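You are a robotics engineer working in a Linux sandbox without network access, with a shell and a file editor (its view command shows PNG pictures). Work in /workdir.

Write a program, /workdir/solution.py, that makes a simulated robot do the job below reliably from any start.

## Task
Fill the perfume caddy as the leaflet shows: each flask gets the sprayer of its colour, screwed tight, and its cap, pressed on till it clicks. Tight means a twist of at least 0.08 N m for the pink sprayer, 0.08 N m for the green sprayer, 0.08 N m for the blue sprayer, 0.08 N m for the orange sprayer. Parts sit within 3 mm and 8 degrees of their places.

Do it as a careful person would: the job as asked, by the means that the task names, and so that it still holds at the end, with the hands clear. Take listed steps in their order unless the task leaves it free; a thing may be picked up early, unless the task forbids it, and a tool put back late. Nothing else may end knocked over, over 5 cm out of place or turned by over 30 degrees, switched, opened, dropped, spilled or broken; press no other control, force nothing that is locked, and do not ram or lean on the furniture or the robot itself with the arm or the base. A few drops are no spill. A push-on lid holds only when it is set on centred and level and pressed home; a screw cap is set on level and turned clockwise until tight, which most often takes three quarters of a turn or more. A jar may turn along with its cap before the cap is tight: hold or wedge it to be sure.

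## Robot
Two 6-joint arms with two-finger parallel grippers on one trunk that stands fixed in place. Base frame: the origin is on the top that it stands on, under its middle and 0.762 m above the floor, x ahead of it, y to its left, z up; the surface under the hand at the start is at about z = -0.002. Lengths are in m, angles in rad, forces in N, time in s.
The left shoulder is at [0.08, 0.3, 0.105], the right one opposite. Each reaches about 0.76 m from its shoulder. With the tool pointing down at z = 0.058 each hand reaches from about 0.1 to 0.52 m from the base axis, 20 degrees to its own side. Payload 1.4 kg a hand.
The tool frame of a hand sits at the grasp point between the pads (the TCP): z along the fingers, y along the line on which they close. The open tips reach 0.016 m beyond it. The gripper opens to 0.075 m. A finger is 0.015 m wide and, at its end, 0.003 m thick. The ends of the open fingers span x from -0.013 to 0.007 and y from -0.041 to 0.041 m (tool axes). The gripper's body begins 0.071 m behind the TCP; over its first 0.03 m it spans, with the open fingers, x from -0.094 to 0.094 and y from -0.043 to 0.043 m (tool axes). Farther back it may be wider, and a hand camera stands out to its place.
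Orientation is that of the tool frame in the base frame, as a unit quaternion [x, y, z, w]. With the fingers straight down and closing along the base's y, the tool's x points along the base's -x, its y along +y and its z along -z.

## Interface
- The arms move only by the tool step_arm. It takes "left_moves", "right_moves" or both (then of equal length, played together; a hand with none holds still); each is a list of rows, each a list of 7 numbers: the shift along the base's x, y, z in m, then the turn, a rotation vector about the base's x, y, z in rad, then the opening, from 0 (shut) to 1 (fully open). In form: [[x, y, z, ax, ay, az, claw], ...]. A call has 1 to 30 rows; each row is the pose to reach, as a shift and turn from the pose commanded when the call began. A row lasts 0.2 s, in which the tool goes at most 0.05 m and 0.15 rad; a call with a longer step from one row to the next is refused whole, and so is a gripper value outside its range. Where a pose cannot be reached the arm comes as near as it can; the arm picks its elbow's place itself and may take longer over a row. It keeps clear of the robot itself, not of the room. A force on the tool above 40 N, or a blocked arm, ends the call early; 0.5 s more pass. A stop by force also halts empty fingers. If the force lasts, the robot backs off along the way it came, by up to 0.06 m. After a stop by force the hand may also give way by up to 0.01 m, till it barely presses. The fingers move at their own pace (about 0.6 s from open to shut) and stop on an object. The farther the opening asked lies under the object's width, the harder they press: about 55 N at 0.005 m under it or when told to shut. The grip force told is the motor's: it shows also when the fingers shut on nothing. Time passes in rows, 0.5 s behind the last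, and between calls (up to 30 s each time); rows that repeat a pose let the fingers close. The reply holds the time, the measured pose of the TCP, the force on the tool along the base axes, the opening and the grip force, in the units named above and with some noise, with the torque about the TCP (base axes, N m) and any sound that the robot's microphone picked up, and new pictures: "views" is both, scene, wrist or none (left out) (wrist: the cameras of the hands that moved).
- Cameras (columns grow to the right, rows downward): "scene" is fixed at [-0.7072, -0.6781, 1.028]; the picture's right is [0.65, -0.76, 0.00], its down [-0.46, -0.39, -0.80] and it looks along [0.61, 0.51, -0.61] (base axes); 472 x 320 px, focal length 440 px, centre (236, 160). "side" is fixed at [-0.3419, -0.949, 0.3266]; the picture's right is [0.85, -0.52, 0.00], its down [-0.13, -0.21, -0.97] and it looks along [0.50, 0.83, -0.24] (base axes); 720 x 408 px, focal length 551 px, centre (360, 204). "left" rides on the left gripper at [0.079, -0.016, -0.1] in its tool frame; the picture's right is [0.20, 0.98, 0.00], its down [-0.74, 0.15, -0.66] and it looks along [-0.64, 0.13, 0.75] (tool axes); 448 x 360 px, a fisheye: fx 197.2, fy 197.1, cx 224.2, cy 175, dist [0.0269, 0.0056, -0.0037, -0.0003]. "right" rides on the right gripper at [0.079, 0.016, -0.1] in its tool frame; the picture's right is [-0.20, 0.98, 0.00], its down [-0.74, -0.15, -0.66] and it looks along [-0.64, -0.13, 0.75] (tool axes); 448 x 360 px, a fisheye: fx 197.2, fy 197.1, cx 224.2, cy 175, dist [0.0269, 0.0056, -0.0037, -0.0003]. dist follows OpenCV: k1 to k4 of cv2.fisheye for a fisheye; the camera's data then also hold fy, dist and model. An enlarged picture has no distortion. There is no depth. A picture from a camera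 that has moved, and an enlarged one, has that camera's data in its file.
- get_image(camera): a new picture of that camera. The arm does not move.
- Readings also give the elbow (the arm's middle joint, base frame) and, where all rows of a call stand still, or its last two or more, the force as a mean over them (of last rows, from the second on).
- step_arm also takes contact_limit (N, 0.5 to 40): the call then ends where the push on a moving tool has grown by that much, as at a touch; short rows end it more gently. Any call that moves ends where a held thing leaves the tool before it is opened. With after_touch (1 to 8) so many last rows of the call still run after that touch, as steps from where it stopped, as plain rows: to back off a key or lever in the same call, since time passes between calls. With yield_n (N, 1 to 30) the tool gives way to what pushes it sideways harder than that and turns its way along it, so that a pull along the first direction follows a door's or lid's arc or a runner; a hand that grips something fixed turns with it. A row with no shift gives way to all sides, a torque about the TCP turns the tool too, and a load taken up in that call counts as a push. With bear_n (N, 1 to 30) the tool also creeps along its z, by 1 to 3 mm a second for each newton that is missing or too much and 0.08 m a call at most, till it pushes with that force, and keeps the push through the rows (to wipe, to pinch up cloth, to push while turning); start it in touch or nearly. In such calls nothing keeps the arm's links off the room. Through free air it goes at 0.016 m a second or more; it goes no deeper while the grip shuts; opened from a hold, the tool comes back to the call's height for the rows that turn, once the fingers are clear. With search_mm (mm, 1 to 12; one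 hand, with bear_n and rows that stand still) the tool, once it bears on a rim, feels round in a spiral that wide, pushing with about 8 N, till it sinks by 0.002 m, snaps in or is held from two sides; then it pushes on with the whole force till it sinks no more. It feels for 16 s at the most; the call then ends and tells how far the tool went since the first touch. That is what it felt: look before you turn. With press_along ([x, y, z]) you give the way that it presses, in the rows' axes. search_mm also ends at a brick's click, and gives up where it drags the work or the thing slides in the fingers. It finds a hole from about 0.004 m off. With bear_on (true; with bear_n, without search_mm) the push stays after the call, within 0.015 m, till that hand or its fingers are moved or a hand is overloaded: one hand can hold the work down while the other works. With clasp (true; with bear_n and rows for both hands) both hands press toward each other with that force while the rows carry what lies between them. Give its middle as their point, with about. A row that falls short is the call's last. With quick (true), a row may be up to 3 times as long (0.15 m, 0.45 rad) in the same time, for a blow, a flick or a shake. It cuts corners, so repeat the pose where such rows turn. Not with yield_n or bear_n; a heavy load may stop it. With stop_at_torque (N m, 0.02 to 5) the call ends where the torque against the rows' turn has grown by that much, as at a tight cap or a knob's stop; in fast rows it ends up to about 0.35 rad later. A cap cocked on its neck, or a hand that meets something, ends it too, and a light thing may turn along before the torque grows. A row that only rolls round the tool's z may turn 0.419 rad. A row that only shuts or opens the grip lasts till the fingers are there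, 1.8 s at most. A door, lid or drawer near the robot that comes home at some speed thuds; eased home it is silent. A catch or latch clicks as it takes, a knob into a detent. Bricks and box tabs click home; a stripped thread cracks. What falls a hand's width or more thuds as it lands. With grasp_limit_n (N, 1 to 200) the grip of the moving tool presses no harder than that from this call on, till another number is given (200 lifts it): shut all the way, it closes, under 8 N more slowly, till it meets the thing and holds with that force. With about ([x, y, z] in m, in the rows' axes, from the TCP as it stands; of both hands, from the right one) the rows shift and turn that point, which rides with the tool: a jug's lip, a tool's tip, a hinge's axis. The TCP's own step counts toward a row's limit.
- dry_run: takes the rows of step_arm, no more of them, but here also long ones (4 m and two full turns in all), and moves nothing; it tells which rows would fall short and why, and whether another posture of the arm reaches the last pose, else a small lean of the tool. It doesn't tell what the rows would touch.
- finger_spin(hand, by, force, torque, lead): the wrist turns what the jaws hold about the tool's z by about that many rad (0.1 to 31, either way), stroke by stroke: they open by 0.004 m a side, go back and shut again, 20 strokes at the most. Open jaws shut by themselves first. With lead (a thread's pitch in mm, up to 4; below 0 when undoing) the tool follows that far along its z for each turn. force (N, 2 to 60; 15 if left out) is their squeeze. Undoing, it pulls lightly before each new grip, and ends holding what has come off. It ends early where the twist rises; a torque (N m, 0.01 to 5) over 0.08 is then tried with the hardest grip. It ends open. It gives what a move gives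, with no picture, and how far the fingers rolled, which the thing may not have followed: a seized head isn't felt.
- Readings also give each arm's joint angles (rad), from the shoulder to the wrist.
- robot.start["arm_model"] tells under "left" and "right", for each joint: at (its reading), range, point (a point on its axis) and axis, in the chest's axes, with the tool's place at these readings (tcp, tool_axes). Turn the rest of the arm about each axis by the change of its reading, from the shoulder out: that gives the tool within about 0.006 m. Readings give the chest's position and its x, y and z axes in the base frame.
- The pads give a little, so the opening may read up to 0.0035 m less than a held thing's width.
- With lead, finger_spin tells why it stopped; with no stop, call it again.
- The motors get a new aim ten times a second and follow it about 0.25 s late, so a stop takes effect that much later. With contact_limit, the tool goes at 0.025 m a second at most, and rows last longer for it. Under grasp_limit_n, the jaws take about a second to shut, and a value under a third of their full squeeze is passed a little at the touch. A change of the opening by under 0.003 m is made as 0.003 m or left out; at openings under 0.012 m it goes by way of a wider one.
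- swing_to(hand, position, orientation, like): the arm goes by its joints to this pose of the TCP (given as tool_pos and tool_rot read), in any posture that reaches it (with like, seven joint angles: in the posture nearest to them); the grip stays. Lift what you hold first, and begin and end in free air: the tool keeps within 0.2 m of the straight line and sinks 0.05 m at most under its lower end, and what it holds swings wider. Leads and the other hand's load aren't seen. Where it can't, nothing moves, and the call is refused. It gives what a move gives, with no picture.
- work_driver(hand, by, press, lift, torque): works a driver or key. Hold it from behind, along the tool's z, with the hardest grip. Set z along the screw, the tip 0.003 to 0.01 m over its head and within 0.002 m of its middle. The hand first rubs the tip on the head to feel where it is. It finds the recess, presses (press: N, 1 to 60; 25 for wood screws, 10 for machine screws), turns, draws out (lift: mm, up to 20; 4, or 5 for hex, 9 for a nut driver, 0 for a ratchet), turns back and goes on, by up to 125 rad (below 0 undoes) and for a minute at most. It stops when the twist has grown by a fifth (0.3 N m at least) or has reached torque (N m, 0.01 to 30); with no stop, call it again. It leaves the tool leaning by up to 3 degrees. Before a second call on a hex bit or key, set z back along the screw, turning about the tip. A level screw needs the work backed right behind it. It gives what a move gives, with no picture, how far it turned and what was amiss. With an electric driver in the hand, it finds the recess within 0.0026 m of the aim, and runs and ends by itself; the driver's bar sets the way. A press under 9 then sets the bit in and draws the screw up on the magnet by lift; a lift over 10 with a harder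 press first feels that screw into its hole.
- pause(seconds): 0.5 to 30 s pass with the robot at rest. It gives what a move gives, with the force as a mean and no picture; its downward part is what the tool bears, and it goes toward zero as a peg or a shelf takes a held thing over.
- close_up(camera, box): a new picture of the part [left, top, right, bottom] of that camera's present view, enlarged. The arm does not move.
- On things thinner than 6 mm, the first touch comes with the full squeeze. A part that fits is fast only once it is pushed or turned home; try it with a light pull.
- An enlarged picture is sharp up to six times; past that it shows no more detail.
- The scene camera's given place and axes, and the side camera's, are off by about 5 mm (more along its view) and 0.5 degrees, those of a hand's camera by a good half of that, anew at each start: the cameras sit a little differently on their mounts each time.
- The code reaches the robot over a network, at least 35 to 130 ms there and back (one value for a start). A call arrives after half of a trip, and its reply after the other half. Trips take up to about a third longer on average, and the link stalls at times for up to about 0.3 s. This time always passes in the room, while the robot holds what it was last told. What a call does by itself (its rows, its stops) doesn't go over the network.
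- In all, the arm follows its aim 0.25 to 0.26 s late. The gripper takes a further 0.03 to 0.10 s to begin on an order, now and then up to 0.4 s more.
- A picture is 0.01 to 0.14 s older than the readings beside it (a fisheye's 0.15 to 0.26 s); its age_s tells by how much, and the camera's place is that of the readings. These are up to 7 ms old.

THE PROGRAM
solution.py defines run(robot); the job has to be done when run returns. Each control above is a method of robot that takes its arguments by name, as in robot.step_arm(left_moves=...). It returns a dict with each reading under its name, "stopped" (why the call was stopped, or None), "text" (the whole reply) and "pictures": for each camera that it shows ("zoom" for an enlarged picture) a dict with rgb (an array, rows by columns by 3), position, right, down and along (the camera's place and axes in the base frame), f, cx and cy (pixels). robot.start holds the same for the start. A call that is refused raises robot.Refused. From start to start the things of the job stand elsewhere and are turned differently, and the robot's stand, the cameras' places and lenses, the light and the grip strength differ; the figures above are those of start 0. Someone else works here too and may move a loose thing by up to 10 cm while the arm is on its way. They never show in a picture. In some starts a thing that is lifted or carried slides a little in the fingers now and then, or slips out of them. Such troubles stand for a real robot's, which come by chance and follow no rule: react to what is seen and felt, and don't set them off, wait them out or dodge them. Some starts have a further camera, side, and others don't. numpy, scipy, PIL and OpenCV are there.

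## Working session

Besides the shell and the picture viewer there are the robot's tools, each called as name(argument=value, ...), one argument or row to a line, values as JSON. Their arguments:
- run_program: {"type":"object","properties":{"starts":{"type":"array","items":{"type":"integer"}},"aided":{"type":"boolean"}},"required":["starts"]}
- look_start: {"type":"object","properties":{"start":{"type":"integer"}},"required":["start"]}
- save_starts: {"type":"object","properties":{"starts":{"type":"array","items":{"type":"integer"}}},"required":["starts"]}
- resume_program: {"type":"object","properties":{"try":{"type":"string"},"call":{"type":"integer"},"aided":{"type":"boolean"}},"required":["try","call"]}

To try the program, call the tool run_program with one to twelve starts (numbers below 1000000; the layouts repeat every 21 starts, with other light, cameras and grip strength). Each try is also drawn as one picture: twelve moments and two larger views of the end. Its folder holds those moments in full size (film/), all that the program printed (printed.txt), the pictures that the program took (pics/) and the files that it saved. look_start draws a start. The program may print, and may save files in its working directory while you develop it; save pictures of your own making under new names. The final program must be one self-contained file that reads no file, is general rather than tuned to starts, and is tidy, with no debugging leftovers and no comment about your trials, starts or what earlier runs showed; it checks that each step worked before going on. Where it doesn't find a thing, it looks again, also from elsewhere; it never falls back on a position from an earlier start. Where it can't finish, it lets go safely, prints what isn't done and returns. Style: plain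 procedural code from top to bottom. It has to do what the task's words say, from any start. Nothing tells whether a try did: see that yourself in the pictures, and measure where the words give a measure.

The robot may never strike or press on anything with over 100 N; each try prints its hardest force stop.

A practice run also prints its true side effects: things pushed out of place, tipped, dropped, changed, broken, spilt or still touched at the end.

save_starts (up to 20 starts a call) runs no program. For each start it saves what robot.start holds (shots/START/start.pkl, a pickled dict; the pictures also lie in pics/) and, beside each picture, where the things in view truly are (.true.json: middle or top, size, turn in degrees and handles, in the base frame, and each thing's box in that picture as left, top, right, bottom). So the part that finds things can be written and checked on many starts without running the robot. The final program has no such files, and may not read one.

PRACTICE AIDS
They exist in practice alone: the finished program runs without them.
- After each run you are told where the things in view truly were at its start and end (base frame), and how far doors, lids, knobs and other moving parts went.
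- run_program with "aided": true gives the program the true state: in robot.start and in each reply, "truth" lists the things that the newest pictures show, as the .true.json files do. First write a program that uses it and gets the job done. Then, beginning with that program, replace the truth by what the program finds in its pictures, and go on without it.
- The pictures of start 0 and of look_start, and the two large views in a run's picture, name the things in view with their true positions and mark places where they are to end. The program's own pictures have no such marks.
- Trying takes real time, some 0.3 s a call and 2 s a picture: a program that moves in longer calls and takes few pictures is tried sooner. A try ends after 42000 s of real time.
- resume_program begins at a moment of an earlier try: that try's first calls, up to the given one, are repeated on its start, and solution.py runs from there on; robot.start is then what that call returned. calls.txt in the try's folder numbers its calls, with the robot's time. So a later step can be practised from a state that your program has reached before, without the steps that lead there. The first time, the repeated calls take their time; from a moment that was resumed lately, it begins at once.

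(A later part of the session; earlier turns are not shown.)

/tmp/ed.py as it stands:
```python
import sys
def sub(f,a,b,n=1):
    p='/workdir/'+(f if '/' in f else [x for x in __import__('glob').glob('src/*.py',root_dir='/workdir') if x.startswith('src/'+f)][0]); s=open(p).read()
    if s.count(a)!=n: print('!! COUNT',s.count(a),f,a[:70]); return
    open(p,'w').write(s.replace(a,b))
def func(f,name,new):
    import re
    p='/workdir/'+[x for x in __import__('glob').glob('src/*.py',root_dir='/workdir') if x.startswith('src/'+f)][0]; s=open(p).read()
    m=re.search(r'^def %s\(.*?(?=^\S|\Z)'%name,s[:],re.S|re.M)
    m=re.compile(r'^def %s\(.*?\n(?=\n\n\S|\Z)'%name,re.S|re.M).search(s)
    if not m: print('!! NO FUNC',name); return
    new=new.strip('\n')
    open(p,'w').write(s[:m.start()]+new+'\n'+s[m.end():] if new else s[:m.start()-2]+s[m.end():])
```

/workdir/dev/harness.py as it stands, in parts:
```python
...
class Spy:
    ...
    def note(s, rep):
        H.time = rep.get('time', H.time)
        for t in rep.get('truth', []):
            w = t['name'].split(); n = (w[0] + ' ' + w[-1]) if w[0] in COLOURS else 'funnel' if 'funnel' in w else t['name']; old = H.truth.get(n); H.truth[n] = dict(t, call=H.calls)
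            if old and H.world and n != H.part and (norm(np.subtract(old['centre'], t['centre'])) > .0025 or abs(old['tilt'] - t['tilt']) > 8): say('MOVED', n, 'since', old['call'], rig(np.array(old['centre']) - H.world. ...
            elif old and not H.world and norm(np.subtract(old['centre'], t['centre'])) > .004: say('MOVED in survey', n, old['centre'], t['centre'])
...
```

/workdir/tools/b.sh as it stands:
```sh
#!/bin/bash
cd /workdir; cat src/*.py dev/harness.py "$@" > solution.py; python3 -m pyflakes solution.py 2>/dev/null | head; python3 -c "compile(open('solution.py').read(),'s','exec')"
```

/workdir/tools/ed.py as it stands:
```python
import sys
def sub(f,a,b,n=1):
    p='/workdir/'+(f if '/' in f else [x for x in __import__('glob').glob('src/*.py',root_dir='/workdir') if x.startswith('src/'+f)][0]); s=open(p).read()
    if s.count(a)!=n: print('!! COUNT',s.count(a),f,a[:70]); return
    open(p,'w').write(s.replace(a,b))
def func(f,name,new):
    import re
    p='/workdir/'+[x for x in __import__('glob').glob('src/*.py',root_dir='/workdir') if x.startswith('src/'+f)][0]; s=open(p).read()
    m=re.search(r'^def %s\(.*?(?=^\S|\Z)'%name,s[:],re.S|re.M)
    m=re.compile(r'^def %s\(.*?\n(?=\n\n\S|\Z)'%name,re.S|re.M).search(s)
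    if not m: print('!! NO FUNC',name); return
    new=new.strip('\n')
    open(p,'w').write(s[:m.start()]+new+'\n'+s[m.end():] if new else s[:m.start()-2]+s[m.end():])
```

run_program(
  starts=[0,1,2,3,4,6,7,9,11,15],
  aided=true,
)

```text
start 0: the program ran to its end; ended at 158 s after 151 calls; force stops 0; side effects: none; picture: runs/018_start0/film.png
truly, at the start (base frame, m): pink scent flask middle [0.311, 0.293, 0.038], turned 40.0 degrees; green scent flask middle [0.28, 0.167, 0.038], turned -23.0 degrees; blue scent flask middle [0.432, -0.437, 0.038], turned -158.0 degrees; orange scent flask middle [0.262, -0.395, 0.038], turned -132.0 degrees; little funnel middle [0.457, -0.231, 0.019], turned 124.0 degrees; dropper middle [0.278, -0.338, 0.03], turned -47.0 degrees; pink sprayer middle [0.262, 0.29, 0.014], turned -156.0 degrees; pink flask cap middle [0.406, 0.298, 0.017], turned 74.0 degrees; green sprayer middle [0.239, 0.214, 0.014], turned -109.0 degrees; green flask cap middle [0.431, 0.239, 0.017], turned -92.0 degrees; blue sprayer middle [0.395, -0.09, 0.014], turned 123.0 degrees; blue flask cap middle [0.318, -0.383, 0.017], turned -69.0 degrees; orange sprayer middle [0.373, -0.046, 0.014], turned -178.0 degrees; orange flask cap middle [0.254, -0.454, 0.017], turned -147.0 degrees; lipstick stand middle [0.55, -0.256, 0.013], turned 91.0 degrees; perfume caddy middle [0.299, -0.155, 0.021], turned -89.0 degrees
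truly, at the end (base frame, m): pink scent flask middle [0.311, 0.293, 0.038], turned 40.0 degrees; green scent flask middle [0.28, 0.167, 0.038], turned -23.0 degrees; blue scent flask middle [0.432, -0.437, 0.038], turned -158.0 degrees; orange scent flask middle [0.262, -0.395, 0.038], turned -132.0 degrees; little funnel middle [0.457, -0.231, 0.019], turned 124.0 degrees; dropper middle [0.278, -0.338, 0.03], turned -47.0 degrees; pink sprayer middle [0.279, 0.23, 0.014], turned -147.0 degrees; pink flask cap middle [0.406, 0.298, 0.017], turned 74.0 degrees; green sprayer middle [0.239, 0.214, 0.014], turned -109.0 degrees; green flask cap middle [0.431, 0.239, 0.017], turned -92.0 degrees; blue sprayer middle [0.395, -0.09, 0.014], turned 123.0 degrees; blue flask cap middle [0.318, -0.383, 0.017], turned -69.0 degrees; orange sprayer middle [0.373, -0.046, 0.014], turned -178.0 degrees; orange flask cap middle [0.254, -0.454, 0.017], turned -147.0 degrees; checked cloth middle [0.301, 0.477, 0.001], its own corners [[0.201, 0.362, 0.001], [0.407, 0.369, 0.001], [0.396, 0.583, 0.003], [0.188, 0.572, 0.0]], 98% lying open; face wash tube cap middle [0.255, -0.518, 0.03], turned 89.0 degrees
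CRASH KeyError('tilt')
setbacks 0 unfinished ['pink flask', 'green flask', 'blue flask', 'orange flask', 'pink sprayer', 'green sprayer', 'blue sprayer', 'orange sprayer', 'pink cap', 'green cap', 'blue cap', 'orange cap', 'funnel', 'dropper']

start 1: the program ran to its end; ended at 135 s after 135 calls; force stops 0; side effects: none; picture: runs/018_start1/film.png
truly, at the start (base frame, m): pink scent flask middle [0.249, 0.294, 0.039], turned 22.0 degrees; green scent flask middle [0.269, 0.123, 0.039], turned 149.0 degrees; blue scent flask middle [0.264, -0.464, 0.039], turned -96.0 degrees; orange scent flask middle [0.206, -0.429, 0.039], turned 162.0 degrees; little funnel middle [0.364, -0.361, 0.023], turned -98.0 degrees; dropper middle [0.422, -0.113, 0.032], turned 75.0 degrees; pink sprayer middle [0.408, 0.086, 0.016], turned -92.0 degrees; pink flask cap middle [0.461, 0.278, 0.019], turned 174.0 degrees; green sprayer middle [0.37, 0.277, 0.016], turned 3.0 degrees; green flask cap middle [0.351, 0.181, 0.019], turned 167.0 degrees; blue sprayer middle [0.404, -0.275, 0.01], turned 87.0 degrees; blue flask cap middle [0.287, -0.405, 0.019], turned -110.0 degrees; orange sprayer middle [0.419, -0.164, 0.016], turned -51.0 degrees; orange flask cap middle [0.352, -0.453, 0.019], turned 29.0 degrees; nail polish cap middle [0.54, 0.275, 0.044], turned -90.0 degrees; perfume caddy middle [0.27, -0.181, 0.023], turned -96.0 degrees
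truly, at the end (base frame, m): pink scent flask middle [0.249, 0.294, 0.039], turned 22.0 degrees; green scent flask middle [0.269, 0.123, 0.039], turned 149.0 degrees; blue scent flask middle [0.264, -0.464, 0.039], turned -96.0 degrees; orange scent flask middle [0.206, -0.429, 0.039], turned 162.0 degrees; little funnel middle [0.364, -0.361, 0.023], turned -98.0 degrees; dropper middle [0.422, -0.113, 0.032], turned 75.0 degrees; pink sprayer middle [0.408, 0.086, 0.016], turned -92.0 degrees; pink flask cap middle [0.461, 0.278, 0.019], turned 174.0 degrees; green sprayer middle [0.37, 0.277, 0.016], turned 3.0 degrees; green flask cap middle [0.351, 0.181, 0.019], turned 167.0 degrees; blue sprayer middle [0.404, -0.275, 0.01], turned 87.0 degrees; blue flask cap middle [0.287, -0.405, 0.019], turned -110.0 degrees; orange sprayer middle [0.419, -0.164, 0.016], turned -51.0 degrees; orange flask cap middle [0.352, -0.453, 0.019], turned 29.0 degrees; checked cloth middle [0.357, 0.445, 0.003], its own corners [[0.242, 0.345, 0.003], [0.447, 0.324, 0.003], [0.465, 0.537, 0.005], [0.257, 0.555, 0.002]], 98% lying open; face wash tube cap middle [0.178, -0.534, 0.031], turned 82.0 degrees
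CRASH KeyError('tilt')
setbacks 0 unfinished ['pink flask', 'green flask', 'blue flask', 'orange flask', 'pink sprayer', 'green sprayer', 'blue sprayer', 'orange sprayer', 'pink cap', 'green cap', 'blue cap', 'orange cap', 'funnel', 'dropper']

start 2: the program ran to its end; ended at 191 s after 169 calls; force stops 0; side effects: none; picture: runs/018_start2/film.png
truly, at the start (base frame, m): pink scent flask middle [0.32, 0.181, 0.037], turned 176.0 degrees; green scent flask middle [0.262, 0.279, 0.037], turned 62.0 degrees; blue scent flask middle [0.361, -0.452, 0.037], turned 10.0 degrees; orange scent flask middle [0.421, -0.445, 0.037], turned 126.0 degrees; little funnel middle [0.406, -0.212, 0.021], turned 33.0 degrees; dropper middle [0.357, -0.31, 0.03], turned 64.0 degrees; pink sprayer middle [0.379, 0.233, 0.014], turned -171.0 degrees; pink flask cap middle [0.254, 0.184, 0.017], turned -107.0 degrees; green sprayer middle [0.335, 0.13, 0.014], turned 65.0 degrees; green flask cap middle [0.269, 0.128, 0.017], turned -143.0 degrees; blue sprayer middle [0.397, -0.12, 0.045], turned -91.0 degrees; blue flask cap middle [0.232, -0.362, 0.017], turned -33.0 degrees; orange sprayer middle [0.398, -0.045, 0.045], turned -91.0 degrees; orange flask cap middle [0.259, -0.418, 0.017], turned -6.0 degrees; nail polish cap middle [0.504, 0.244, 0.042], turned -94.0 degrees; nail polish cap middle [0.515, 0.324, 0.042], turned -85.0 degrees
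truly, at the end (base frame, m): pink scent flask middle [0.293, -0.039, 0.043], turned 89.0 degrees; green scent flask middle [0.262, 0.279, 0.037], turned 62.0 degrees; blue scent flask middle [0.361, -0.452, 0.037], turned 10.0 degrees; orange scent flask middle [0.421, -0.445, 0.037], turned 126.0 degrees; little funnel middle [0.406, -0.212, 0.021], turned 33.0 degrees; dropper middle [0.357, -0.31, 0.03], turned 64.0 degrees; pink sprayer middle [0.379, 0.233, 0.014], turned -171.0 degrees; pink flask cap middle [0.254, 0.184, 0.017], turned -107.0 degrees; green sprayer middle [0.335, 0.13, 0.014], turned 65.0 degrees; green flask cap middle [0.269, 0.128, 0.017], turned -143.0 degrees; blue sprayer middle [0.397, -0.12, 0.045], turned -91.0 degrees; blue flask cap middle [0.232, -0.362, 0.017], turned -33.0 degrees; orange sprayer middle [0.398, -0.045, 0.045], turned -91.0 degrees; orange flask cap middle [0.259, -0.418, 0.017], turned -6.0 degrees; face wash tube cap middle [0.235, -0.518, 0.029], turned 87.0 degrees; checked cloth middle [0.315, 0.475, 0.001], its own corners [[0.212, 0.363, 0.001], [0.418, 0.364, 0.001], [0.414, 0.577, 0.003], [0.206, 0.574, 0.0]], 98% lying open
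CRASH KeyError('tilt')
setbacks 0 unfinished ['pink flask', 'green flask', 'blue flask', 'orange flask', 'pink sprayer', 'green sprayer', 'blue sprayer', 'orange sprayer', 'pink cap', 'green cap', 'blue cap', 'orange cap', 'funnel', 'dropper']

start 3: the program ran to its end; ended at 185 s after 168 calls; force stops 0; side effects: none; picture: runs/018_start3/film.png
truly, at the start (base frame, m): pink scent flask middle [0.236, 0.145, 0.037], turned -102.0 degrees; green scent flask middle [0.291, 0.178, 0.037], turned -157.0 degrees; blue scent flask middle [0.321, -0.405, 0.037], turned -46.0 degrees; orange scent flask middle [0.376, -0.359, 0.037], turned 171.0 degrees; little funnel middle [0.451, -0.335, 0.021], turned -115.0 degrees; dropper middle [0.438, -0.2, 0.03], turned 51.0 degrees; pink sprayer middle [0.374, 0.162, 0.014], turned 150.0 degrees; pink flask cap middle [0.259, 0.249, 0.017], turned -48.0 degrees; green sprayer middle [0.344, 0.207, 0.014], turned 160.0 degrees; green flask cap middle [0.367, 0.276, 0.017], turned 89.0 degrees; blue sprayer middle [0.39, -0.091, 0.014], turned -92.0 degrees; blue flask cap middle [0.246, -0.369, 0.017], turned 87.0 degrees; orange sprayer middle [0.434, -0.14, 0.014], turned 120.0 degrees; orange flask cap middle [0.451, -0.395, 0.017], turned 174.0 degrees; nail polish cap middle [0.508, 0.25, 0.042], turned -92.0 degrees; nail polish cap middle [0.516, 0.33, 0.042], turned -83.0 degrees
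truly, at the end (base frame, m): pink scent flask middle [0.305, -0.039, 0.043], turned -179.0 degrees; green scent flask middle [0.291, 0.178, 0.037], turned -157.0 degrees; blue scent flask middle [0.321, -0.405, 0.037], turned -46.0 degrees; orange scent flask middle [0.376, -0.359, 0.037], turned 171.0 degrees; little funnel middle [0.451, -0.335, 0.021], turned -115.0 degrees; dropper middle [0.438, -0.2, 0.03], turned 51.0 degrees; pink flask cap middle [0.259, 0.249, 0.017], turned -48.0 degrees; green sprayer middle [0.344, 0.207, 0.014], turned 160.0 degrees; green flask cap middle [0.367, 0.276, 0.017], turned 89.0 degrees; blue sprayer middle [0.39, -0.091, 0.014], turned -92.0 degrees; blue flask cap middle [0.246, -0.369, 0.017], turned 87.0 degrees; orange sprayer middle [0.434, -0.14, 0.014], turned 120.0 degrees; orange flask cap middle [0.451, -0.395, 0.017], turned 174.0 degrees; face wash tube cap middle [0.261, -0.519, 0.029], turned 89.0 degrees; checked cloth middle [0.313, 0.475, 0.0], its own corners [[0.212, 0.361, 0.001], [0.418, 0.367, 0.001], [0.409, 0.581, 0.003], [0.201, 0.572, 0.0]], 98% lying open; face wash tube middle [0.342, -0.521, 0.013], turned 89.0 degrees
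CRASH KeyError('tilt')
setbacks 0 unfinished ['pink flask', 'green flask', 'blue flask', 'orange flask', 'pink sprayer', 'green sprayer', 'blue sprayer', 'orange sprayer', 'pink cap', 'green cap', 'blue cap', 'orange cap', 'funnel', 'dropper']

start 4: the program ran to its end; ended at 187 s after 173 calls; force stops 0; side effects: none; picture: runs/018_start4/film.png
truly, at the start (base frame, m): pink scent flask middle [0.379, 0.317, 0.039], turned 41.0 degrees; green scent flask middle [0.265, 0.126, 0.039], turned 154.0 degrees; blue scent flask middle [0.182, -0.379, 0.039], turned -7.0 degrees; orange scent flask middle [0.278, -0.42, 0.039], turned 116.0 degrees; little funnel middle [0.351, -0.177, 0.023], turned -3.0 degrees; dropper middle [0.311, -0.331, 0.031], turned -12.0 degrees; pink sprayer middle [0.411, 0.24, 0.019], turned 82.0 degrees; pink flask cap middle [0.291, 0.174, 0.019], turned 144.0 degrees; green sprayer middle [0.205, 0.186, 0.015], turned -132.0 degrees; green flask cap middle [0.205, 0.328, 0.019], turned 122.0 degrees; blue sprayer middle [0.347, -0.245, 0.015], turned 94.0 degrees; blue flask cap middle [0.339, -0.393, 0.019], turned 88.0 degrees; orange sprayer middle [0.409, -0.146, 0.015], turned -173.0 degrees; orange flask cap middle [0.414, -0.383, 0.016], turned 83.0 degrees; lipstick stand middle [0.51, -0.271, 0.014], turned 89.0 degrees; nail polish cap middle [0.481, 0.24, 0.044], turned -94.0 degrees
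truly, at the end (base frame, m): pink scent flask middle [0.266, -0.04, 0.045], turned -91.0 degrees; green scent flask middle [0.265, 0.126, 0.039], turned 154.0 degrees; blue scent flask middle [0.182, -0.379, 0.039], turned -7.0 degrees; orange scent flask middle [0.278, -0.42, 0.039], turned 116.0 degrees; little funnel middle [0.351, -0.177, 0.023], turned -3.0 degrees; dropper middle [0.311, -0.331, 0.031], turned -12.0 degrees; green sprayer middle [0.205, 0.186, 0.015], turned -132.0 degrees; green flask cap middle [0.205, 0.328, 0.019], turned 122.0 degrees; blue sprayer middle [0.347, -0.245, 0.015], turned 94.0 degrees; blue flask cap middle [0.339, -0.393, 0.019], turned 88.0 degrees; orange sprayer middle [0.409, -0.146, 0.015], turned -173.0 degrees; orange flask cap middle [0.414, -0.383, 0.016], turned 83.0 degrees; face wash tube cap middle [0.203, -0.518, 0.031], turned 87.0 degrees; checked cloth middle [0.296, 0.473, 0.002], its own corners [[0.191, 0.363, 0.003], [0.397, 0.361, 0.003], [0.396, 0.575, 0.004], [0.187, 0.574, 0.002]], 98% lying open; face wash tube middle [0.284, -0.523, 0.015], turned 87.0 degrees; perfume caddy middle [0.264, -0.158, 0.022], turned -91.0 degrees
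CRASH KeyError('tilt')
setbacks 0 unfinished ['pink flask', 'green flask', 'blue flask', 'orange flask', 'pink sprayer', 'green sprayer', 'blue sprayer', 'orange sprayer', 'pink cap', 'green cap', 'blue cap', 'orange cap', 'funnel', 'dropper']

start 6: the program ran to its end; ended at 183 s after 171 calls; force stops 0; side effects: none; picture: runs/018_start6/film.png
truly, at the start (base frame, m): pink scent flask middle [0.377, 0.31, 0.033], turned 24.0 degrees; green scent flask middle [0.32, 0.169, 0.033], turned -123.0 degrees; blue scent flask middle [0.43, -0.375, 0.033], turned -144.0 degrees; orange scent flask middle [0.239, -0.379, 0.033], turned 5.0 degrees; little funnel middle [0.445, -0.308, 0.017], turned 111.0 degrees; dropper middle [0.238, -0.316, 0.025], turned -179.0 degrees; pink sprayer middle [0.317, 0.314, 0.009], turned -81.0 degrees; pink flask cap middle [0.284, 0.24, 0.012], turned 36.0 degrees; green sprayer middle [0.231, 0.165, 0.009], turned 24.0 degrees; green flask cap middle [0.441, 0.307, 0.012], turned 177.0 degrees; blue sprayer middle [0.42, -0.04, 0.042], turned 175.0 degrees; blue flask cap middle [0.288, -0.36, 0.012], turned -171.0 degrees; orange sprayer middle [0.385, -0.066, 0.009], turned -17.0 degrees; orange flask cap middle [0.337, -0.402, 0.012], turned 142.0 degrees; nail polish cap middle [0.513, 0.253, 0.038], turned -93.0 degrees; nail polish bottle middle [0.513, 0.253, 0.016], turned -93.0 degrees
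truly, at the end (base frame, m): pink scent flask middle [0.307, -0.033, 0.039], turned -89.0 degrees; green scent flask middle [0.32, 0.169, 0.033], turned -123.0 degrees; blue scent flask middle [0.43, -0.375, 0.033], turned -144.0 degrees; orange scent flask middle [0.239, -0.379, 0.033], turned 5.0 degrees; little funnel middle [0.445, -0.308, 0.017], turned 111.0 degrees; dropper middle [0.238, -0.316, 0.025], turned -179.0 degrees; pink sprayer middle [0.317, 0.314, 0.009], turned -81.0 degrees; pink flask cap middle [0.284, 0.24, 0.012], turned 36.0 degrees; green sprayer middle [0.231, 0.165, 0.009], turned 24.0 degrees; green flask cap middle [0.441, 0.307, 0.012], turned 177.0 degrees; blue sprayer middle [0.42, -0.04, 0.042], turned 175.0 degrees; blue flask cap middle [0.288, -0.36, 0.012], turned -171.0 degrees; orange sprayer middle [0.385, -0.066, 0.009], turned -17.0 degrees; orange flask cap middle [0.337, -0.402, 0.012], turned 142.0 degrees; face wash tube cap middle [0.258, -0.513, 0.025], turned 88.0 degrees; checked cloth middle [0.32, 0.48, -0.004], its own corners [[0.219, 0.367, -0.004], [0.425, 0.371, -0.004], [0.417, 0.585, -0.002], [0.209, 0.578, -0.005]], 98% lying open
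CRASH KeyError('tilt')
setbacks 0 unfinished ['pink flask', 'green flask', 'blue flask', 'orange flask', 'pink sprayer', 'green sprayer', 'blue sprayer', 'orange sprayer', 'pink cap', 'green cap', 'blue cap', 'orange cap', 'funnel', 'dropper']

start 7: the program ran to its end; ended at 179 s after 168 calls; force stops 0; side effects: none; picture: runs/018_start7/film.png
truly, at the start (base frame, m): pink scent flask middle [0.258, 0.226, 0.03], turned 26.0 degrees; green scent flask middle [0.317, 0.204, 0.03], turned -112.0 degrees; blue scent flask middle [0.332, -0.44, 0.03], turned -74.0 degrees; orange scent flask middle [0.463, -0.416, 0.03], turned -58.0 degrees; little funnel middle [0.402, -0.156, 0.014], turned -63.0 degrees; dropper middle [0.407, -0.22, 0.023], turned -21.0 degrees; pink sprayer middle [0.274, 0.166, 0.007], turned 93.0 degrees; pink flask cap middle [0.332, 0.285, 0.01], turned 168.0 degrees; green sprayer middle [0.257, 0.294, 0.007], turned 24.0 degrees; green flask cap middle [0.211, 0.203, 0.01], turned 27.0 degrees; blue sprayer middle [0.449, -0.316, 0.007], turned 109.0 degrees; blue flask cap middle [0.364, -0.364, 0.01], turned -20.0 degrees; orange sprayer middle [0.419, -0.085, 0.007], turned 103.0 degrees; orange flask cap middle [0.493, -0.472, 0.004], turned -20.0 degrees; nail polish cap middle [0.492, 0.264, 0.035], turned -89.0 degrees; nail polish cap middle [0.496, 0.344, 0.035], turned -80.0 degrees
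truly, at the end (base frame, m): pink scent flask middle [0.306, -0.036, 0.036], turned -87.0 degrees; green scent flask middle [0.317, 0.204, 0.03], turned -112.0 degrees; blue scent flask middle [0.332, -0.44, 0.03], turned -74.0 degrees; orange scent flask middle [0.463, -0.416, 0.03], turned -58.0 degrees; little funnel middle [0.402, -0.156, 0.014], turned -63.0 degrees; dropper middle [0.407, -0.22, 0.023], turned -21.0 degrees; pink sprayer middle [0.274, 0.166, 0.007], turned 93.0 degrees; green flask cap middle [0.211, 0.203, 0.01], turned 27.0 degrees; blue sprayer middle [0.449, -0.316, 0.007], turned 109.0 degrees; blue flask cap middle [0.364, -0.364, 0.01], turned -20.0 degrees; orange sprayer middle [0.419, -0.085, 0.007], turned 103.0 degrees; orange flask cap middle [0.493, -0.472, 0.004], turned -20.0 degrees; face wash tube cap middle [0.288, -0.517, 0.022], turned 92.0 degrees; checked cloth middle [0.285, 0.478, -0.006], its own corners [[0.191, 0.359, -0.006], [0.396, 0.376, -0.006], [0.375, 0.589, -0.004], [0.168, 0.568, -0.007]], 98% lying open; face wash tube middle [0.37, -0.514, 0.007], turned 92.0 degrees; perfume caddy middle [0.315, -0.153, 0.014], turned -86.0 degrees
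CRASH KeyError('tilt')
setbacks 0 unfinished ['pink flask', 'green flask', 'blue flask', 'orange flask', 'pink sprayer', 'green sprayer', 'blue sprayer', 'orange sprayer', 'pink cap', 'green cap', 'blue cap', 'orange cap', 'funnel', 'dropper']

start 9: the program ran to its end; ended at 149 s after 135 calls; force stops 0; side effects: none; picture: runs/018_start9/film.png
truly, at the start (base frame, m): pink scent flask middle [0.291, 0.328, 0.038], turned -9.0 degrees; green scent flask middle [0.229, 0.21, 0.038], turned 29.0 degrees; blue scent flask middle [0.34, -0.403, 0.038], turned 63.0 degrees; orange scent flask middle [0.516, -0.416, 0.012], turned 70.0 degrees; little funnel middle [0.411, -0.15, 0.022], turned 93.0 degrees; dropper middle [0.384, -0.294, 0.031], turned -117.0 degrees; pink sprayer middle [0.258, 0.259, 0.015], turned -103.0 degrees; pink flask cap middle [0.363, 0.281, 0.018], turned 75.0 degrees; green sprayer middle [0.232, 0.301, 0.015], turned 121.0 degrees; green flask cap middle [0.305, 0.258, 0.018], turned -147.0 degrees; blue sprayer middle [0.46, -0.331, 0.015], turned -107.0 degrees; blue flask cap middle [0.285, -0.4, 0.018], turned 131.0 degrees; orange sprayer middle [0.412, -0.041, 0.046], turned -89.0 degrees; orange flask cap middle [0.411, -0.393, 0.018], turned -113.0 degrees; nail polish cap middle [0.511, 0.25, 0.043], turned -92.0 degrees; nail polish cap middle [0.521, 0.33, 0.043], turned -83.0 degrees
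truly, at the end (base frame, m): pink scent flask middle [0.291, 0.328, 0.038], turned -9.0 degrees; green scent flask middle [0.229, 0.21, 0.038], turned 29.0 degrees; blue scent flask middle [0.34, -0.403, 0.038], turned 63.0 degrees; orange scent flask middle [0.516, -0.416, 0.012], turned 70.0 degrees; little funnel middle [0.411, -0.15, 0.022], turned 93.0 degrees; dropper middle [0.384, -0.294, 0.031], turned -117.0 degrees; pink sprayer middle [0.258, 0.259, 0.015], turned -103.0 degrees; pink flask cap middle [0.363, 0.281, 0.018], turned 75.0 degrees; green sprayer middle [0.232, 0.301, 0.015], turned 121.0 degrees; green flask cap middle [0.305, 0.258, 0.018], turned -147.0 degrees; blue sprayer middle [0.46, -0.331, 0.015], turned -107.0 degrees; blue flask cap middle [0.285, -0.4, 0.018], turned 131.0 degrees; orange sprayer middle [0.412, -0.041, 0.046], turned -89.0 degrees; orange flask cap middle [0.411, -0.393, 0.018], turned -113.0 degrees; checked cloth middle [0.318, 0.477, 0.002], its own corners [[0.217, 0.363, 0.002], [0.423, 0.368, 0.002], [0.415, 0.581, 0.004], [0.207, 0.574, 0.001]], 98% lying open; face wash tube cap middle [0.259, -0.517, 0.03], turned 89.0 degrees
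CRASH KeyError('tilt')
setbacks 0 unfinished ['pink flask', 'green flask', 'blue flask', 'orange flask', 'pink sprayer', 'green sprayer', 'blue sprayer', 'orange sprayer', 'pink cap', 'green cap', 'blue cap', 'orange cap', 'funnel', 'dropper']

start 11: the program ran to its end; ended at 137 s after 135 calls; force stops 0; side effects: none; picture: runs/018_start11/film.png
truly, at the start (base frame, m): pink scent flask middle [0.252, 0.288, 0.034], turned -58.0 degrees; green scent flask middle [0.257, 0.149, 0.034], turned 111.0 degrees; blue scent flask middle [0.228, -0.489, 0.034], turned 131.0 degrees; orange scent flask middle [0.17, -0.444, 0.034], turned 132.0 degrees; little funnel middle [0.393, -0.352, 0.018], turned 162.0 degrees; dropper middle [0.211, -0.375, 0.027], turned -137.0 degrees; pink sprayer middle [0.265, 0.233, 0.011], turned 72.0 degrees; pink flask cap middle [0.455, 0.152, 0.014], turned -122.0 degrees; green sprayer middle [0.465, 0.242, 0.005], turned 97.0 degrees; green flask cap middle [0.389, 0.18, 0.014], turned -100.0 degrees; blue sprayer middle [0.368, -0.22, 0.011], turned 31.0 degrees; blue flask cap middle [0.35, -0.422, 0.014], turned -97.0 degrees; orange sprayer middle [0.433, -0.249, 0.005], turned -2.0 degrees; orange flask cap middle [0.271, -0.412, 0.014], turned -84.0 degrees; perfume caddy middle [0.269, -0.204, 0.018], turned -97.0 degrees; nail polish cap middle [0.542, 0.25, 0.039], turned -91.0 degrees
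truly, at the end (base frame, m): pink scent flask middle [0.252, 0.288, 0.034], turned -58.0 degrees; green scent flask middle [0.257, 0.149, 0.034], turned 111.0 degrees; blue scent flask middle [0.228, -0.489, 0.034], turned 131.0 degrees; orange scent flask middle [0.17, -0.444, 0.034], turned 132.0 degrees; little funnel middle [0.393, -0.352, 0.018], turned 162.0 degrees; dropper middle [0.211, -0.375, 0.027], turned -137.0 degrees; pink sprayer middle [0.265, 0.233, 0.011], turned 72.0 degrees; pink flask cap middle [0.455, 0.152, 0.014], turned -122.0 degrees; green sprayer middle [0.465, 0.242, 0.005], turned 97.0 degrees; green flask cap middle [0.389, 0.18, 0.014], turned -100.0 degrees; blue sprayer middle [0.368, -0.22, 0.011], turned 31.0 degrees; blue flask cap middle [0.35, -0.422, 0.014], turned -97.0 degrees; orange sprayer middle [0.433, -0.249, 0.005], turned -2.0 degrees; orange flask cap middle [0.271, -0.412, 0.014], turned -84.0 degrees; checked cloth middle [0.36, 0.421, -0.002], its own corners [[0.245, 0.322, -0.002], [0.45, 0.3, -0.002], [0.469, 0.513, 0.0], [0.262, 0.532, -0.003]], 98% lying open; face wash tube cap middle [0.174, -0.557, 0.026], turned 81.0 degrees
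CRASH KeyError('tilt')
setbacks 0 unfinished ['pink flask', 'green flask', 'blue flask', 'orange flask', 'pink sprayer', 'green sprayer', 'blue sprayer', 'orange sprayer', 'pink cap', 'green cap', 'blue cap', 'orange cap', 'funnel', 'dropper']

start 15: the program ran to its end; ended at 176 s after 167 calls; force stops 0; side effects: none; picture: runs/018_start15/film.png
truly, at the start (base frame, m): pink scent flask middle [0.227, 0.157, 0.03], turned -34.0 degrees; green scent flask middle [0.295, 0.3, 0.03], turned 153.0 degrees; blue scent flask middle [0.29, -0.371, 0.03], turned -175.0 degrees; orange scent flask middle [0.518, -0.356, 0.004], turned 122.0 degrees; little funnel middle [0.443, -0.208, 0.014], turned -29.0 degrees; dropper middle [0.41, -0.074, 0.023], turned 60.0 degrees; pink sprayer middle [0.354, 0.266, 0.007], turned 8.0 degrees; pink flask cap middle [0.356, 0.314, 0.01], turned 50.0 degrees; green sprayer middle [0.311, 0.152, 0.007], turned -129.0 degrees; green flask cap middle [0.235, 0.292, 0.01], turned -13.0 degrees; blue sprayer middle [0.491, -0.308, 0.001], turned 8.0 degrees; blue flask cap middle [0.403, -0.34, 0.01], turned 1.0 degrees; orange sprayer middle [0.386, -0.12, 0.007], turned -175.0 degrees; orange flask cap middle [0.411, -0.437, 0.01], turned 48.0 degrees; nail polish cap middle [0.494, 0.267, 0.035], turned -90.0 degrees; nail polish cap middle [0.499, 0.348, 0.035], turned -81.0 degrees
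truly, at the end (base frame, m): pink scent flask middle [0.303, -0.03, 0.036], turned -87.0 degrees; green scent flask middle [0.295, 0.3, 0.03], turned 153.0 degrees; blue scent flask middle [0.29, -0.371, 0.03], turned -175.0 degrees; orange scent flask middle [0.518, -0.356, 0.004], turned 122.0 degrees; little funnel middle [0.443, -0.208, 0.014], turned -29.0 degrees; dropper middle [0.41, -0.074, 0.023], turned 60.0 degrees; pink sprayer middle [0.354, 0.266, 0.007], turned 8.0 degrees; pink flask cap middle [0.356, 0.314, 0.01], turned 50.0 degrees; green sprayer middle [0.311, 0.152, 0.007], turned -129.0 degrees; green flask cap middle [0.235, 0.292, 0.01], turned -13.0 degrees; blue sprayer middle [0.491, -0.308, 0.001], turned 8.0 degrees; blue flask cap middle [0.403, -0.34, 0.01], turned 1.0 degrees; orange sprayer middle [0.386, -0.12, 0.007], turned -175.0 degrees; orange flask cap middle [0.411, -0.437, 0.01], turned 48.0 degrees; face wash tube cap middle [0.279, -0.511, 0.022], turned 91.0 degrees; checked cloth middle [0.29, 0.484, -0.006], its own corners [[0.195, 0.366, -0.006], [0.4, 0.381, -0.006], [0.382, 0.594, -0.004], [0.174, 0.576, -0.007]], 98% lying open
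CRASH KeyError('tilt')
setbacks 0 unfinished ['pink flask', 'green flask', 'blue flask', 'orange flask', 'pink sprayer', 'green sprayer', 'blue sprayer', 'orange sprayer', 'pink cap', 'green cap', 'blue cap', 'orange cap', 'funnel', 'dropper']
```

```bash
cd /workdir && python3 - <<'E'
exec(open('/workdir/tools/ed.py').read())
sub('dev/harness.py',"        for t in rep.get('truth', []):\n","        for t in rep.get('truth', []):\n            if 'tilt' not in t or 'centre' not in t or 'yaw' not in t or 'nail' in t['name']: continue\n")
E
tools/b.sh; grep -h MOVED runs/018*/log.txt | grep -v nail | cut -c1-200 | head; rm -rf runs/018* runs/016*/pics
```

```text
 150  156.7     MOVED pink sprayer since 149 [-445.7  -26.7  -17.5] tilt 90 -> TRUE@150 [-385.4  -11.1  -17.5] tilt 90 yaw -147.0
```

run_program(
  starts=[0,2,4,6,9,15],
  aided=true,
)

```text
start 0: the program ran to its end; ended at 1607 s after 1138 calls; force stops 0; side effects: none; picture: runs/019_start0/film.png
truly, at the start (base frame, m): pink scent flask middle [0.311, 0.293, 0.038], turned 40.0 degrees; green scent flask middle [0.28, 0.167, 0.038], turned -23.0 degrees; blue scent flask middle [0.432, -0.437, 0.038], turned -158.0 degrees; orange scent flask middle [0.262, -0.395, 0.038], turned -132.0 degrees; little funnel middle [0.457, -0.231, 0.019], turned 124.0 degrees; dropper middle [0.278, -0.338, 0.03], turned -47.0 degrees; pink sprayer middle [0.262, 0.29, 0.014], turned -156.0 degrees; pink flask cap middle [0.406, 0.298, 0.017], turned 74.0 degrees; green sprayer middle [0.239, 0.214, 0.014], turned -109.0 degrees; green flask cap middle [0.431, 0.239, 0.017], turned -92.0 degrees; blue sprayer middle [0.395, -0.09, 0.014], turned 123.0 degrees; blue flask cap middle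 [0.318, -0.383, 0.017], turned -69.0 degrees; orange sprayer middle [0.373, -0.046, 0.014], turned -178.0 degrees; orange flask cap middle [0.254, -0.454, 0.017], turned -147.0 degrees; lipstick stand middle [0.55, -0.256, 0.013], turned 91.0 degrees; perfume caddy middle [0.299, -0.155, 0.021], turned -89.0 degrees
truly, at the end (base frame, m): pink scent flask middle [0.296, -0.038, 0.044], turned -89.0 degrees; green scent flask middle [0.298, -0.097, 0.044], turned -89.0 degrees; blue scent flask middle [0.299, -0.158, 0.044], turned -92.0 degrees; orange scent flask middle [0.301, -0.218, 0.044], turned -2.0 degrees; little funnel middle [0.282, -0.276, 0.05], turned -154.0 degrees; dropper middle [0.328, -0.275, 0.037], turned 22.0 degrees; pink sprayer middle [0.296, -0.038, 0.06], turned -78.0 degrees; pink flask cap middle [0.296, -0.038, 0.098], turned 41.0 degrees; green sprayer middle [0.239, 0.214, 0.014], turned -109.0 degrees; green flask cap middle [0.431, 0.239, 0.017], turned -92.0 degrees; blue sprayer middle [0.299, -0.158, 0.06], turned -113.0 degrees; blue flask cap middle [0.299, -0.158, 0.098], turned -60.0 degrees; orange sprayer middle [0.301, -0.218, 0.06], turned -17.0 degrees; orange flask cap middle [0.301, -0.218, 0.098], turned 5.0 degrees; face wash tube cap middle [0.255, -0.518, 0.03], turned 89.0 degrees; checked cloth middle [0.301, 0.477, 0.001], its own corners [[0.201, 0.362, 0.001], [0.407, 0.369, 0.001], [0.396, 0.583, 0.003], [0.188, 0.572, 0.0]], 98% lying open
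truly, parts that move: upper vanity chest drawer slides from 0 (shut) to 150 (open) mm: 0 at the start, 0 to 0 on the way, 0 at the end; lower vanity chest drawer slides from 0 (shut) to 150 (open) mm: 0 at the start, 0 to 0 on the way, 0 at the end
setbacks 5 unfinished ['green sprayer', 'green cap']

start 2: the program ran to its end; ended at 1654 s after 1157 calls; force stops 0; side effects: none; picture: runs/019_start2/film.png
truly, at the start (base frame, m): pink scent flask middle [0.32, 0.181, 0.037], turned 176.0 degrees; green scent flask middle [0.262, 0.279, 0.037], turned 62.0 degrees; blue scent flask middle [0.361, -0.452, 0.037], turned 10.0 degrees; orange scent flask middle [0.421, -0.445, 0.037], turned 126.0 degrees; little funnel middle [0.406, -0.212, 0.021], turned 33.0 degrees; dropper middle [0.357, -0.31, 0.03], turned 64.0 degrees; pink sprayer middle [0.379, 0.233, 0.014], turned -171.0 degrees; pink flask cap middle [0.254, 0.184, 0.017], turned -107.0 degrees; green sprayer middle [0.335, 0.13, 0.014], turned 65.0 degrees; green flask cap middle [0.269, 0.128, 0.017], turned -143.0 degrees; blue sprayer middle [0.397, -0.12, 0.045], turned -91.0 degrees; blue flask cap middle [0.232, -0.362, 0.017], turned -33.0 degrees; orange sprayer middle [0.398, -0.045, 0.045], turned -91.0 degrees; orange flask cap middle [0.259, -0.418, 0.017], turned -6.0 degrees; nail polish cap middle [0.504, 0.244, 0.042], turned -94.0 degrees; nail polish cap middle [0.515, 0.324, 0.042], turned -85.0 degrees
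truly, at the end (base frame, m): pink scent flask middle [0.294, -0.04, 0.043], turned 88.0 degrees; green scent flask middle [0.292, -0.1, 0.043], turned -2.0 degrees; blue scent flask middle [0.292, -0.159, 0.043], turned 86.0 degrees; orange scent flask middle [0.291, -0.219, 0.043], turned -94.0 degrees; little funnel middle [0.271, -0.277, 0.049], turned 170.0 degrees; dropper middle [0.316, -0.278, 0.037], turned 110.0 degrees; pink sprayer middle [0.294, -0.04, 0.06], turned 152.0 degrees; pink flask cap middle [0.294, -0.04, 0.097], turned -176.0 degrees; green sprayer middle [0.292, -0.1, 0.06], turned -106.0 degrees; green flask cap middle [0.292, -0.1, 0.097], turned -122.0 degrees; blue sprayer middle [0.292, -0.159, 0.06], turned 90.0 degrees; blue flask cap middle [0.292, -0.159, 0.097], turned 4.0 degrees; orange sprayer middle [0.291, -0.219, 0.06], turned 60.0 degrees; orange flask cap middle [0.291, -0.219, 0.097], turned 50.0 degrees; face wash tube cap middle [0.235, -0.518, 0.029], turned 87.0 degrees; checked cloth middle [0.315, 0.475, 0.001], its own corners [[0.212, 0.363, 0.001], [0.418, 0.364, 0.001], [0.414, 0.577, 0.003], [0.206, 0.574, 0.0]], 98% lying open
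truly, parts that move: upper vanity chest drawer slides from 0 (shut) to 150 (open) mm: 0 at the start, 0 to 0 on the way, 0 at the end
setbacks 0 unfinished []

start 4: the program ran to its end; ended at 1802 s after 1302 calls; force stops 0; side effects: none; picture: runs/019_start4/film.png
truly, at the start (base frame, m): pink scent flask middle [0.379, 0.317, 0.039], turned 41.0 degrees; green scent flask middle [0.265, 0.126, 0.039], turned 154.0 degrees; blue scent flask middle [0.182, -0.379, 0.039], turned -7.0 degrees; orange scent flask middle [0.278, -0.42, 0.039], turned 116.0 degrees; little funnel middle [0.351, -0.177, 0.023], turned -3.0 degrees; dropper middle [0.311, -0.331, 0.031], turned -12.0 degrees; pink sprayer middle [0.411, 0.24, 0.019], turned 82.0 degrees; pink flask cap middle [0.291, 0.174, 0.019], turned 144.0 degrees; green sprayer middle [0.205, 0.186, 0.015], turned -132.0 degrees; green flask cap middle [0.205, 0.328, 0.019], turned 122.0 degrees; blue sprayer middle [0.347, -0.245, 0.015], turned 94.0 degrees; blue flask cap middle [0.339, -0.393, 0.019], turned 88.0 degrees; orange sprayer middle [0.409, -0.146, 0.015], turned -173.0 degrees; orange flask cap middle [0.414, -0.383, 0.016], turned 83.0 degrees; lipstick stand middle [0.51, -0.271, 0.014], turned 89.0 degrees; nail polish cap middle [0.481, 0.24, 0.044], turned -94.0 degrees
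truly, at the end (base frame, m): pink scent flask middle [0.267, -0.041, 0.045], turned -93.0 degrees; green scent flask middle [0.265, -0.101, 0.045], turned 89.0 degrees; blue scent flask middle [0.264, -0.161, 0.045], turned 176.0 degrees; orange scent flask middle [0.263, -0.221, 0.045], turned -94.0 degrees; little funnel middle [0.241, -0.278, 0.051], turned -56.0 degrees; dropper middle [0.286, -0.279, 0.038], turned 11.0 degrees; pink sprayer middle [0.267, -0.041, 0.061], turned -112.0 degrees; pink flask cap middle [0.267, -0.041, 0.099], turned -166.0 degrees; green sprayer middle [0.265, -0.101, 0.061], turned -102.0 degrees; green flask cap middle [0.265, -0.101, 0.099], turned 19.0 degrees; blue sprayer middle [0.264, -0.161, 0.061], turned -132.0 degrees; blue flask cap middle [0.264, -0.161, 0.099], turned 94.0 degrees; orange sprayer middle [0.263, -0.221, 0.061], turned -28.0 degrees; orange flask cap middle [0.263, -0.221, 0.099], turned 152.0 degrees; face wash tube cap middle [0.203, -0.518, 0.031], turned 87.0 degrees; checked cloth middle [0.296, 0.473, 0.002], its own corners [[0.191, 0.363, 0.003], [0.397, 0.361, 0.003], [0.396, 0.575, 0.004], [0.187, 0.574, 0.002]], 98% lying open
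setbacks 1 unfinished []

start 6: the program ran to its end; ended at 1504 s after 1196 calls; force stops 0; side effects: scent board is still touched; sc caddy is still touched; picture: runs/019_start6/film.png
truly, at the start (base frame, m): pink scent flask middle [0.377, 0.31, 0.033], turned 24.0 degrees; green scent flask middle [0.32, 0.169, 0.033], turned -123.0 degrees; blue scent flask middle [0.43, -0.375, 0.033], turned -144.0 degrees; orange scent flask middle [0.239, -0.379, 0.033], turned 5.0 degrees; little funnel middle [0.445, -0.308, 0.017], turned 111.0 degrees; dropper middle [0.238, -0.316, 0.025], turned -179.0 degrees; pink sprayer middle [0.317, 0.314, 0.009], turned -81.0 degrees; pink flask cap middle [0.284, 0.24, 0.012], turned 36.0 degrees; green sprayer middle [0.231, 0.165, 0.009], turned 24.0 degrees; green flask cap middle [0.441, 0.307, 0.012], turned 177.0 degrees; blue sprayer middle [0.42, -0.04, 0.042], turned 175.0 degrees; blue flask cap middle [0.288, -0.36, 0.012], turned -171.0 degrees; orange sprayer middle [0.385, -0.066, 0.009], turned -17.0 degrees; orange flask cap middle [0.337, -0.402, 0.012], turned 142.0 degrees; nail polish cap middle [0.513, 0.253, 0.038], turned -93.0 degrees; nail polish bottle middle [0.513, 0.253, 0.016], turned -93.0 degrees
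truly, at the end (base frame, m): pink scent flask middle [0.296, -0.03, 0.039], turned -90.0 degrees; green scent flask middle [0.298, -0.09, 0.039], turned -180.0 degrees; blue scent flask middle [0.299, -0.15, 0.039], turned 3.0 degrees; orange scent flask middle [0.302, -0.21, 0.039], turned 93.0 degrees; little funnel middle [0.442, -0.299, 0.017], turned 112.0 degrees; dropper middle [0.235, -0.312, 0.025], turned -177.0 degrees; pink sprayer middle [0.296, -0.03, 0.055], turned -72.0 degrees; pink flask cap middle [0.265, 0.244, 0.012], turned 38.0 degrees; green sprayer middle [0.298, -0.09, 0.055], turned -106.0 degrees; green flask cap middle [0.42, 0.316, 0.012], turned 178.0 degrees; blue sprayer middle [0.41, -0.031, 0.042], turned 177.0 degrees; blue flask cap middle [0.285, -0.355, 0.012], turned -169.0 degrees; orange sprayer middle [0.374, -0.058, 0.009], turned -15.0 degrees; orange flask cap middle [0.336, -0.396, 0.012], turned 144.0 degrees; purple work board middle [0.317, -0.052, 0.021], turned -88.0 degrees; perfume caddy middle [0.3, -0.147, 0.016], turned -88.0 degrees
truly, parts that move: upper vanity chest drawer slides from 0 (shut) to 150 (open) mm: 0 at the start, 0 to 0 on the way, 0 at the end
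ABORT setbacks
setbacks 9 unfinished ['blue sprayer', 'orange sprayer', 'pink cap', 'green cap', 'blue cap', 'orange cap', 'funnel', 'dropper']

start 9: the program ran to its end; ended at 1760 s after 1184 calls; force stops 0; side effects: none; picture: runs/019_start9/film.png
truly, at the start (base frame, m): pink scent flask middle [0.291, 0.328, 0.038], turned -9.0 degrees; green scent flask middle [0.229, 0.21, 0.038], turned 29.0 degrees; blue scent flask middle [0.34, -0.403, 0.038], turned 63.0 degrees; orange scent flask middle [0.516, -0.416, 0.012], turned 70.0 degrees; little funnel middle [0.411, -0.15, 0.022], turned 93.0 degrees; dropper middle [0.384, -0.294, 0.031], turned -117.0 degrees; pink sprayer middle [0.258, 0.259, 0.015], turned -103.0 degrees; pink flask cap middle [0.363, 0.281, 0.018], turned 75.0 degrees; green sprayer middle [0.232, 0.301, 0.015], turned 121.0 degrees; green flask cap middle [0.305, 0.258, 0.018], turned -147.0 degrees; blue sprayer middle [0.46, -0.331, 0.015], turned -107.0 degrees; blue flask cap middle [0.285, -0.4, 0.018], turned 131.0 degrees; orange sprayer middle [0.412, -0.041, 0.046], turned -89.0 degrees; orange flask cap middle [0.411, -0.393, 0.018], turned -113.0 degrees; nail polish cap middle [0.511, 0.25, 0.043], turned -92.0 degrees; nail polish cap middle [0.521, 0.33, 0.043], turned -83.0 degrees
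truly, at the end (base frame, m): pink scent flask middle [0.307, -0.038, 0.044], turned -92.0 degrees; green scent flask middle [0.308, -0.098, 0.044], turned 1.0 degrees; blue scent flask middle [0.308, -0.158, 0.044], turned 178.0 degrees; orange scent flask middle [0.309, -0.218, 0.044], turned 179.0 degrees; little funnel middle [0.29, -0.276, 0.05], turned 100.0 degrees; dropper middle [0.335, -0.274, 0.038], turned 18.0 degrees; pink sprayer middle [0.307, -0.038, 0.06], turned -62.0 degrees; pink flask cap middle [0.307, -0.038, 0.098], turned 104.0 degrees; green sprayer middle [0.308, -0.098, 0.06], turned -72.0 degrees; green flask cap middle [0.308, -0.098, 0.098], turned 128.0 degrees; blue sprayer middle [0.308, -0.158, 0.06], turned -124.0 degrees; blue flask cap middle [0.308, -0.158, 0.098], turned -146.0 degrees; orange sprayer middle [0.309, -0.218, 0.06], turned 170.0 degrees; orange flask cap middle [0.309, -0.218, 0.098], turned 7.0 degrees; face wash tube cap middle [0.259, -0.517, 0.03], turned 89.0 degrees; checked cloth middle [0.318, 0.477, 0.002], its own corners [[0.217, 0.363, 0.002], [0.423, 0.368, 0.002], [0.415, 0.581, 0.004], [0.207, 0.574, 0.001]], 98% lying open
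truly, parts that move: upper vanity chest drawer slides from 0 (shut) to 150 (open) mm: 0 at the start, 0 to 0 on the way, 0 at the end
setbacks 1 unfinished []

start 15: the program ran to its end; ended at 1604 s after 1162 calls; force stops 0; side effects: none; picture: runs/019_start15/film.png
truly, at the start (base frame, m): pink scent flask middle [0.227, 0.157, 0.03], turned -34.0 degrees; green scent flask middle [0.295, 0.3, 0.03], turned 153.0 degrees; blue scent flask middle [0.29, -0.371, 0.03], turned -175.0 degrees; orange scent flask middle [0.518, -0.356, 0.004], turned 122.0 degrees; little funnel middle [0.443, -0.208, 0.014], turned -29.0 degrees; dropper middle [0.41, -0.074, 0.023], turned 60.0 degrees; pink sprayer middle [0.354, 0.266, 0.007], turned 8.0 degrees; pink flask cap middle [0.356, 0.314, 0.01], turned 50.0 degrees; green sprayer middle [0.311, 0.152, 0.007], turned -129.0 degrees; green flask cap middle [0.235, 0.292, 0.01], turned -13.0 degrees; blue sprayer middle [0.491, -0.308, 0.001], turned 8.0 degrees; blue flask cap middle [0.403, -0.34, 0.01], turned 1.0 degrees; orange sprayer middle [0.386, -0.12, 0.007], turned -175.0 degrees; orange flask cap middle [0.411, -0.437, 0.01], turned 48.0 degrees; nail polish cap middle [0.494, 0.267, 0.035], turned -90.0 degrees; nail polish cap middle [0.499, 0.348, 0.035], turned -81.0 degrees
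truly, at the end (base frame, m): pink scent flask middle [0.304, -0.031, 0.036], turned -88.0 degrees; green scent flask middle [0.307, -0.09, 0.036], turned 90.0 degrees; blue scent flask middle [0.311, -0.15, 0.036], turned -180.0 degrees; orange scent flask middle [0.314, -0.21, 0.036], turned 90.0 degrees; little funnel middle [0.297, -0.269, 0.042], turned 9.0 degrees; dropper middle [0.343, -0.266, 0.03], turned 9.0 degrees; pink sprayer middle [0.304, -0.031, 0.052], turned -111.0 degrees; pink flask cap middle [0.304, -0.031, 0.09], turned -11.0 degrees; green sprayer middle [0.307, -0.09, 0.052], turned -88.0 degrees; green flask cap middle [0.307, -0.09, 0.09], turned -50.0 degrees; blue sprayer middle [0.311, -0.15, 0.052], turned -80.0 degrees; blue flask cap middle [0.311, -0.15, 0.09], turned 63.0 degrees; orange sprayer middle [0.314, -0.21, 0.052], turned -9.0 degrees; orange flask cap middle [0.314, -0.21, 0.09], turned 111.0 degrees; face wash tube cap middle [0.279, -0.511, 0.022], turned 91.0 degrees; checked cloth middle [0.29, 0.484, -0.006], its own corners [[0.195, 0.366, -0.006], [0.4, 0.381, -0.006], [0.382, 0.594, -0.004], [0.174, 0.576, -0.007]], 98% lying open
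truly, parts that move: upper vanity chest drawer slides from 0 (shut) to 150 (open) mm: 0 at the start, 0 to 0 on the way, 0 at the end
setbacks 0 unfinished []
```

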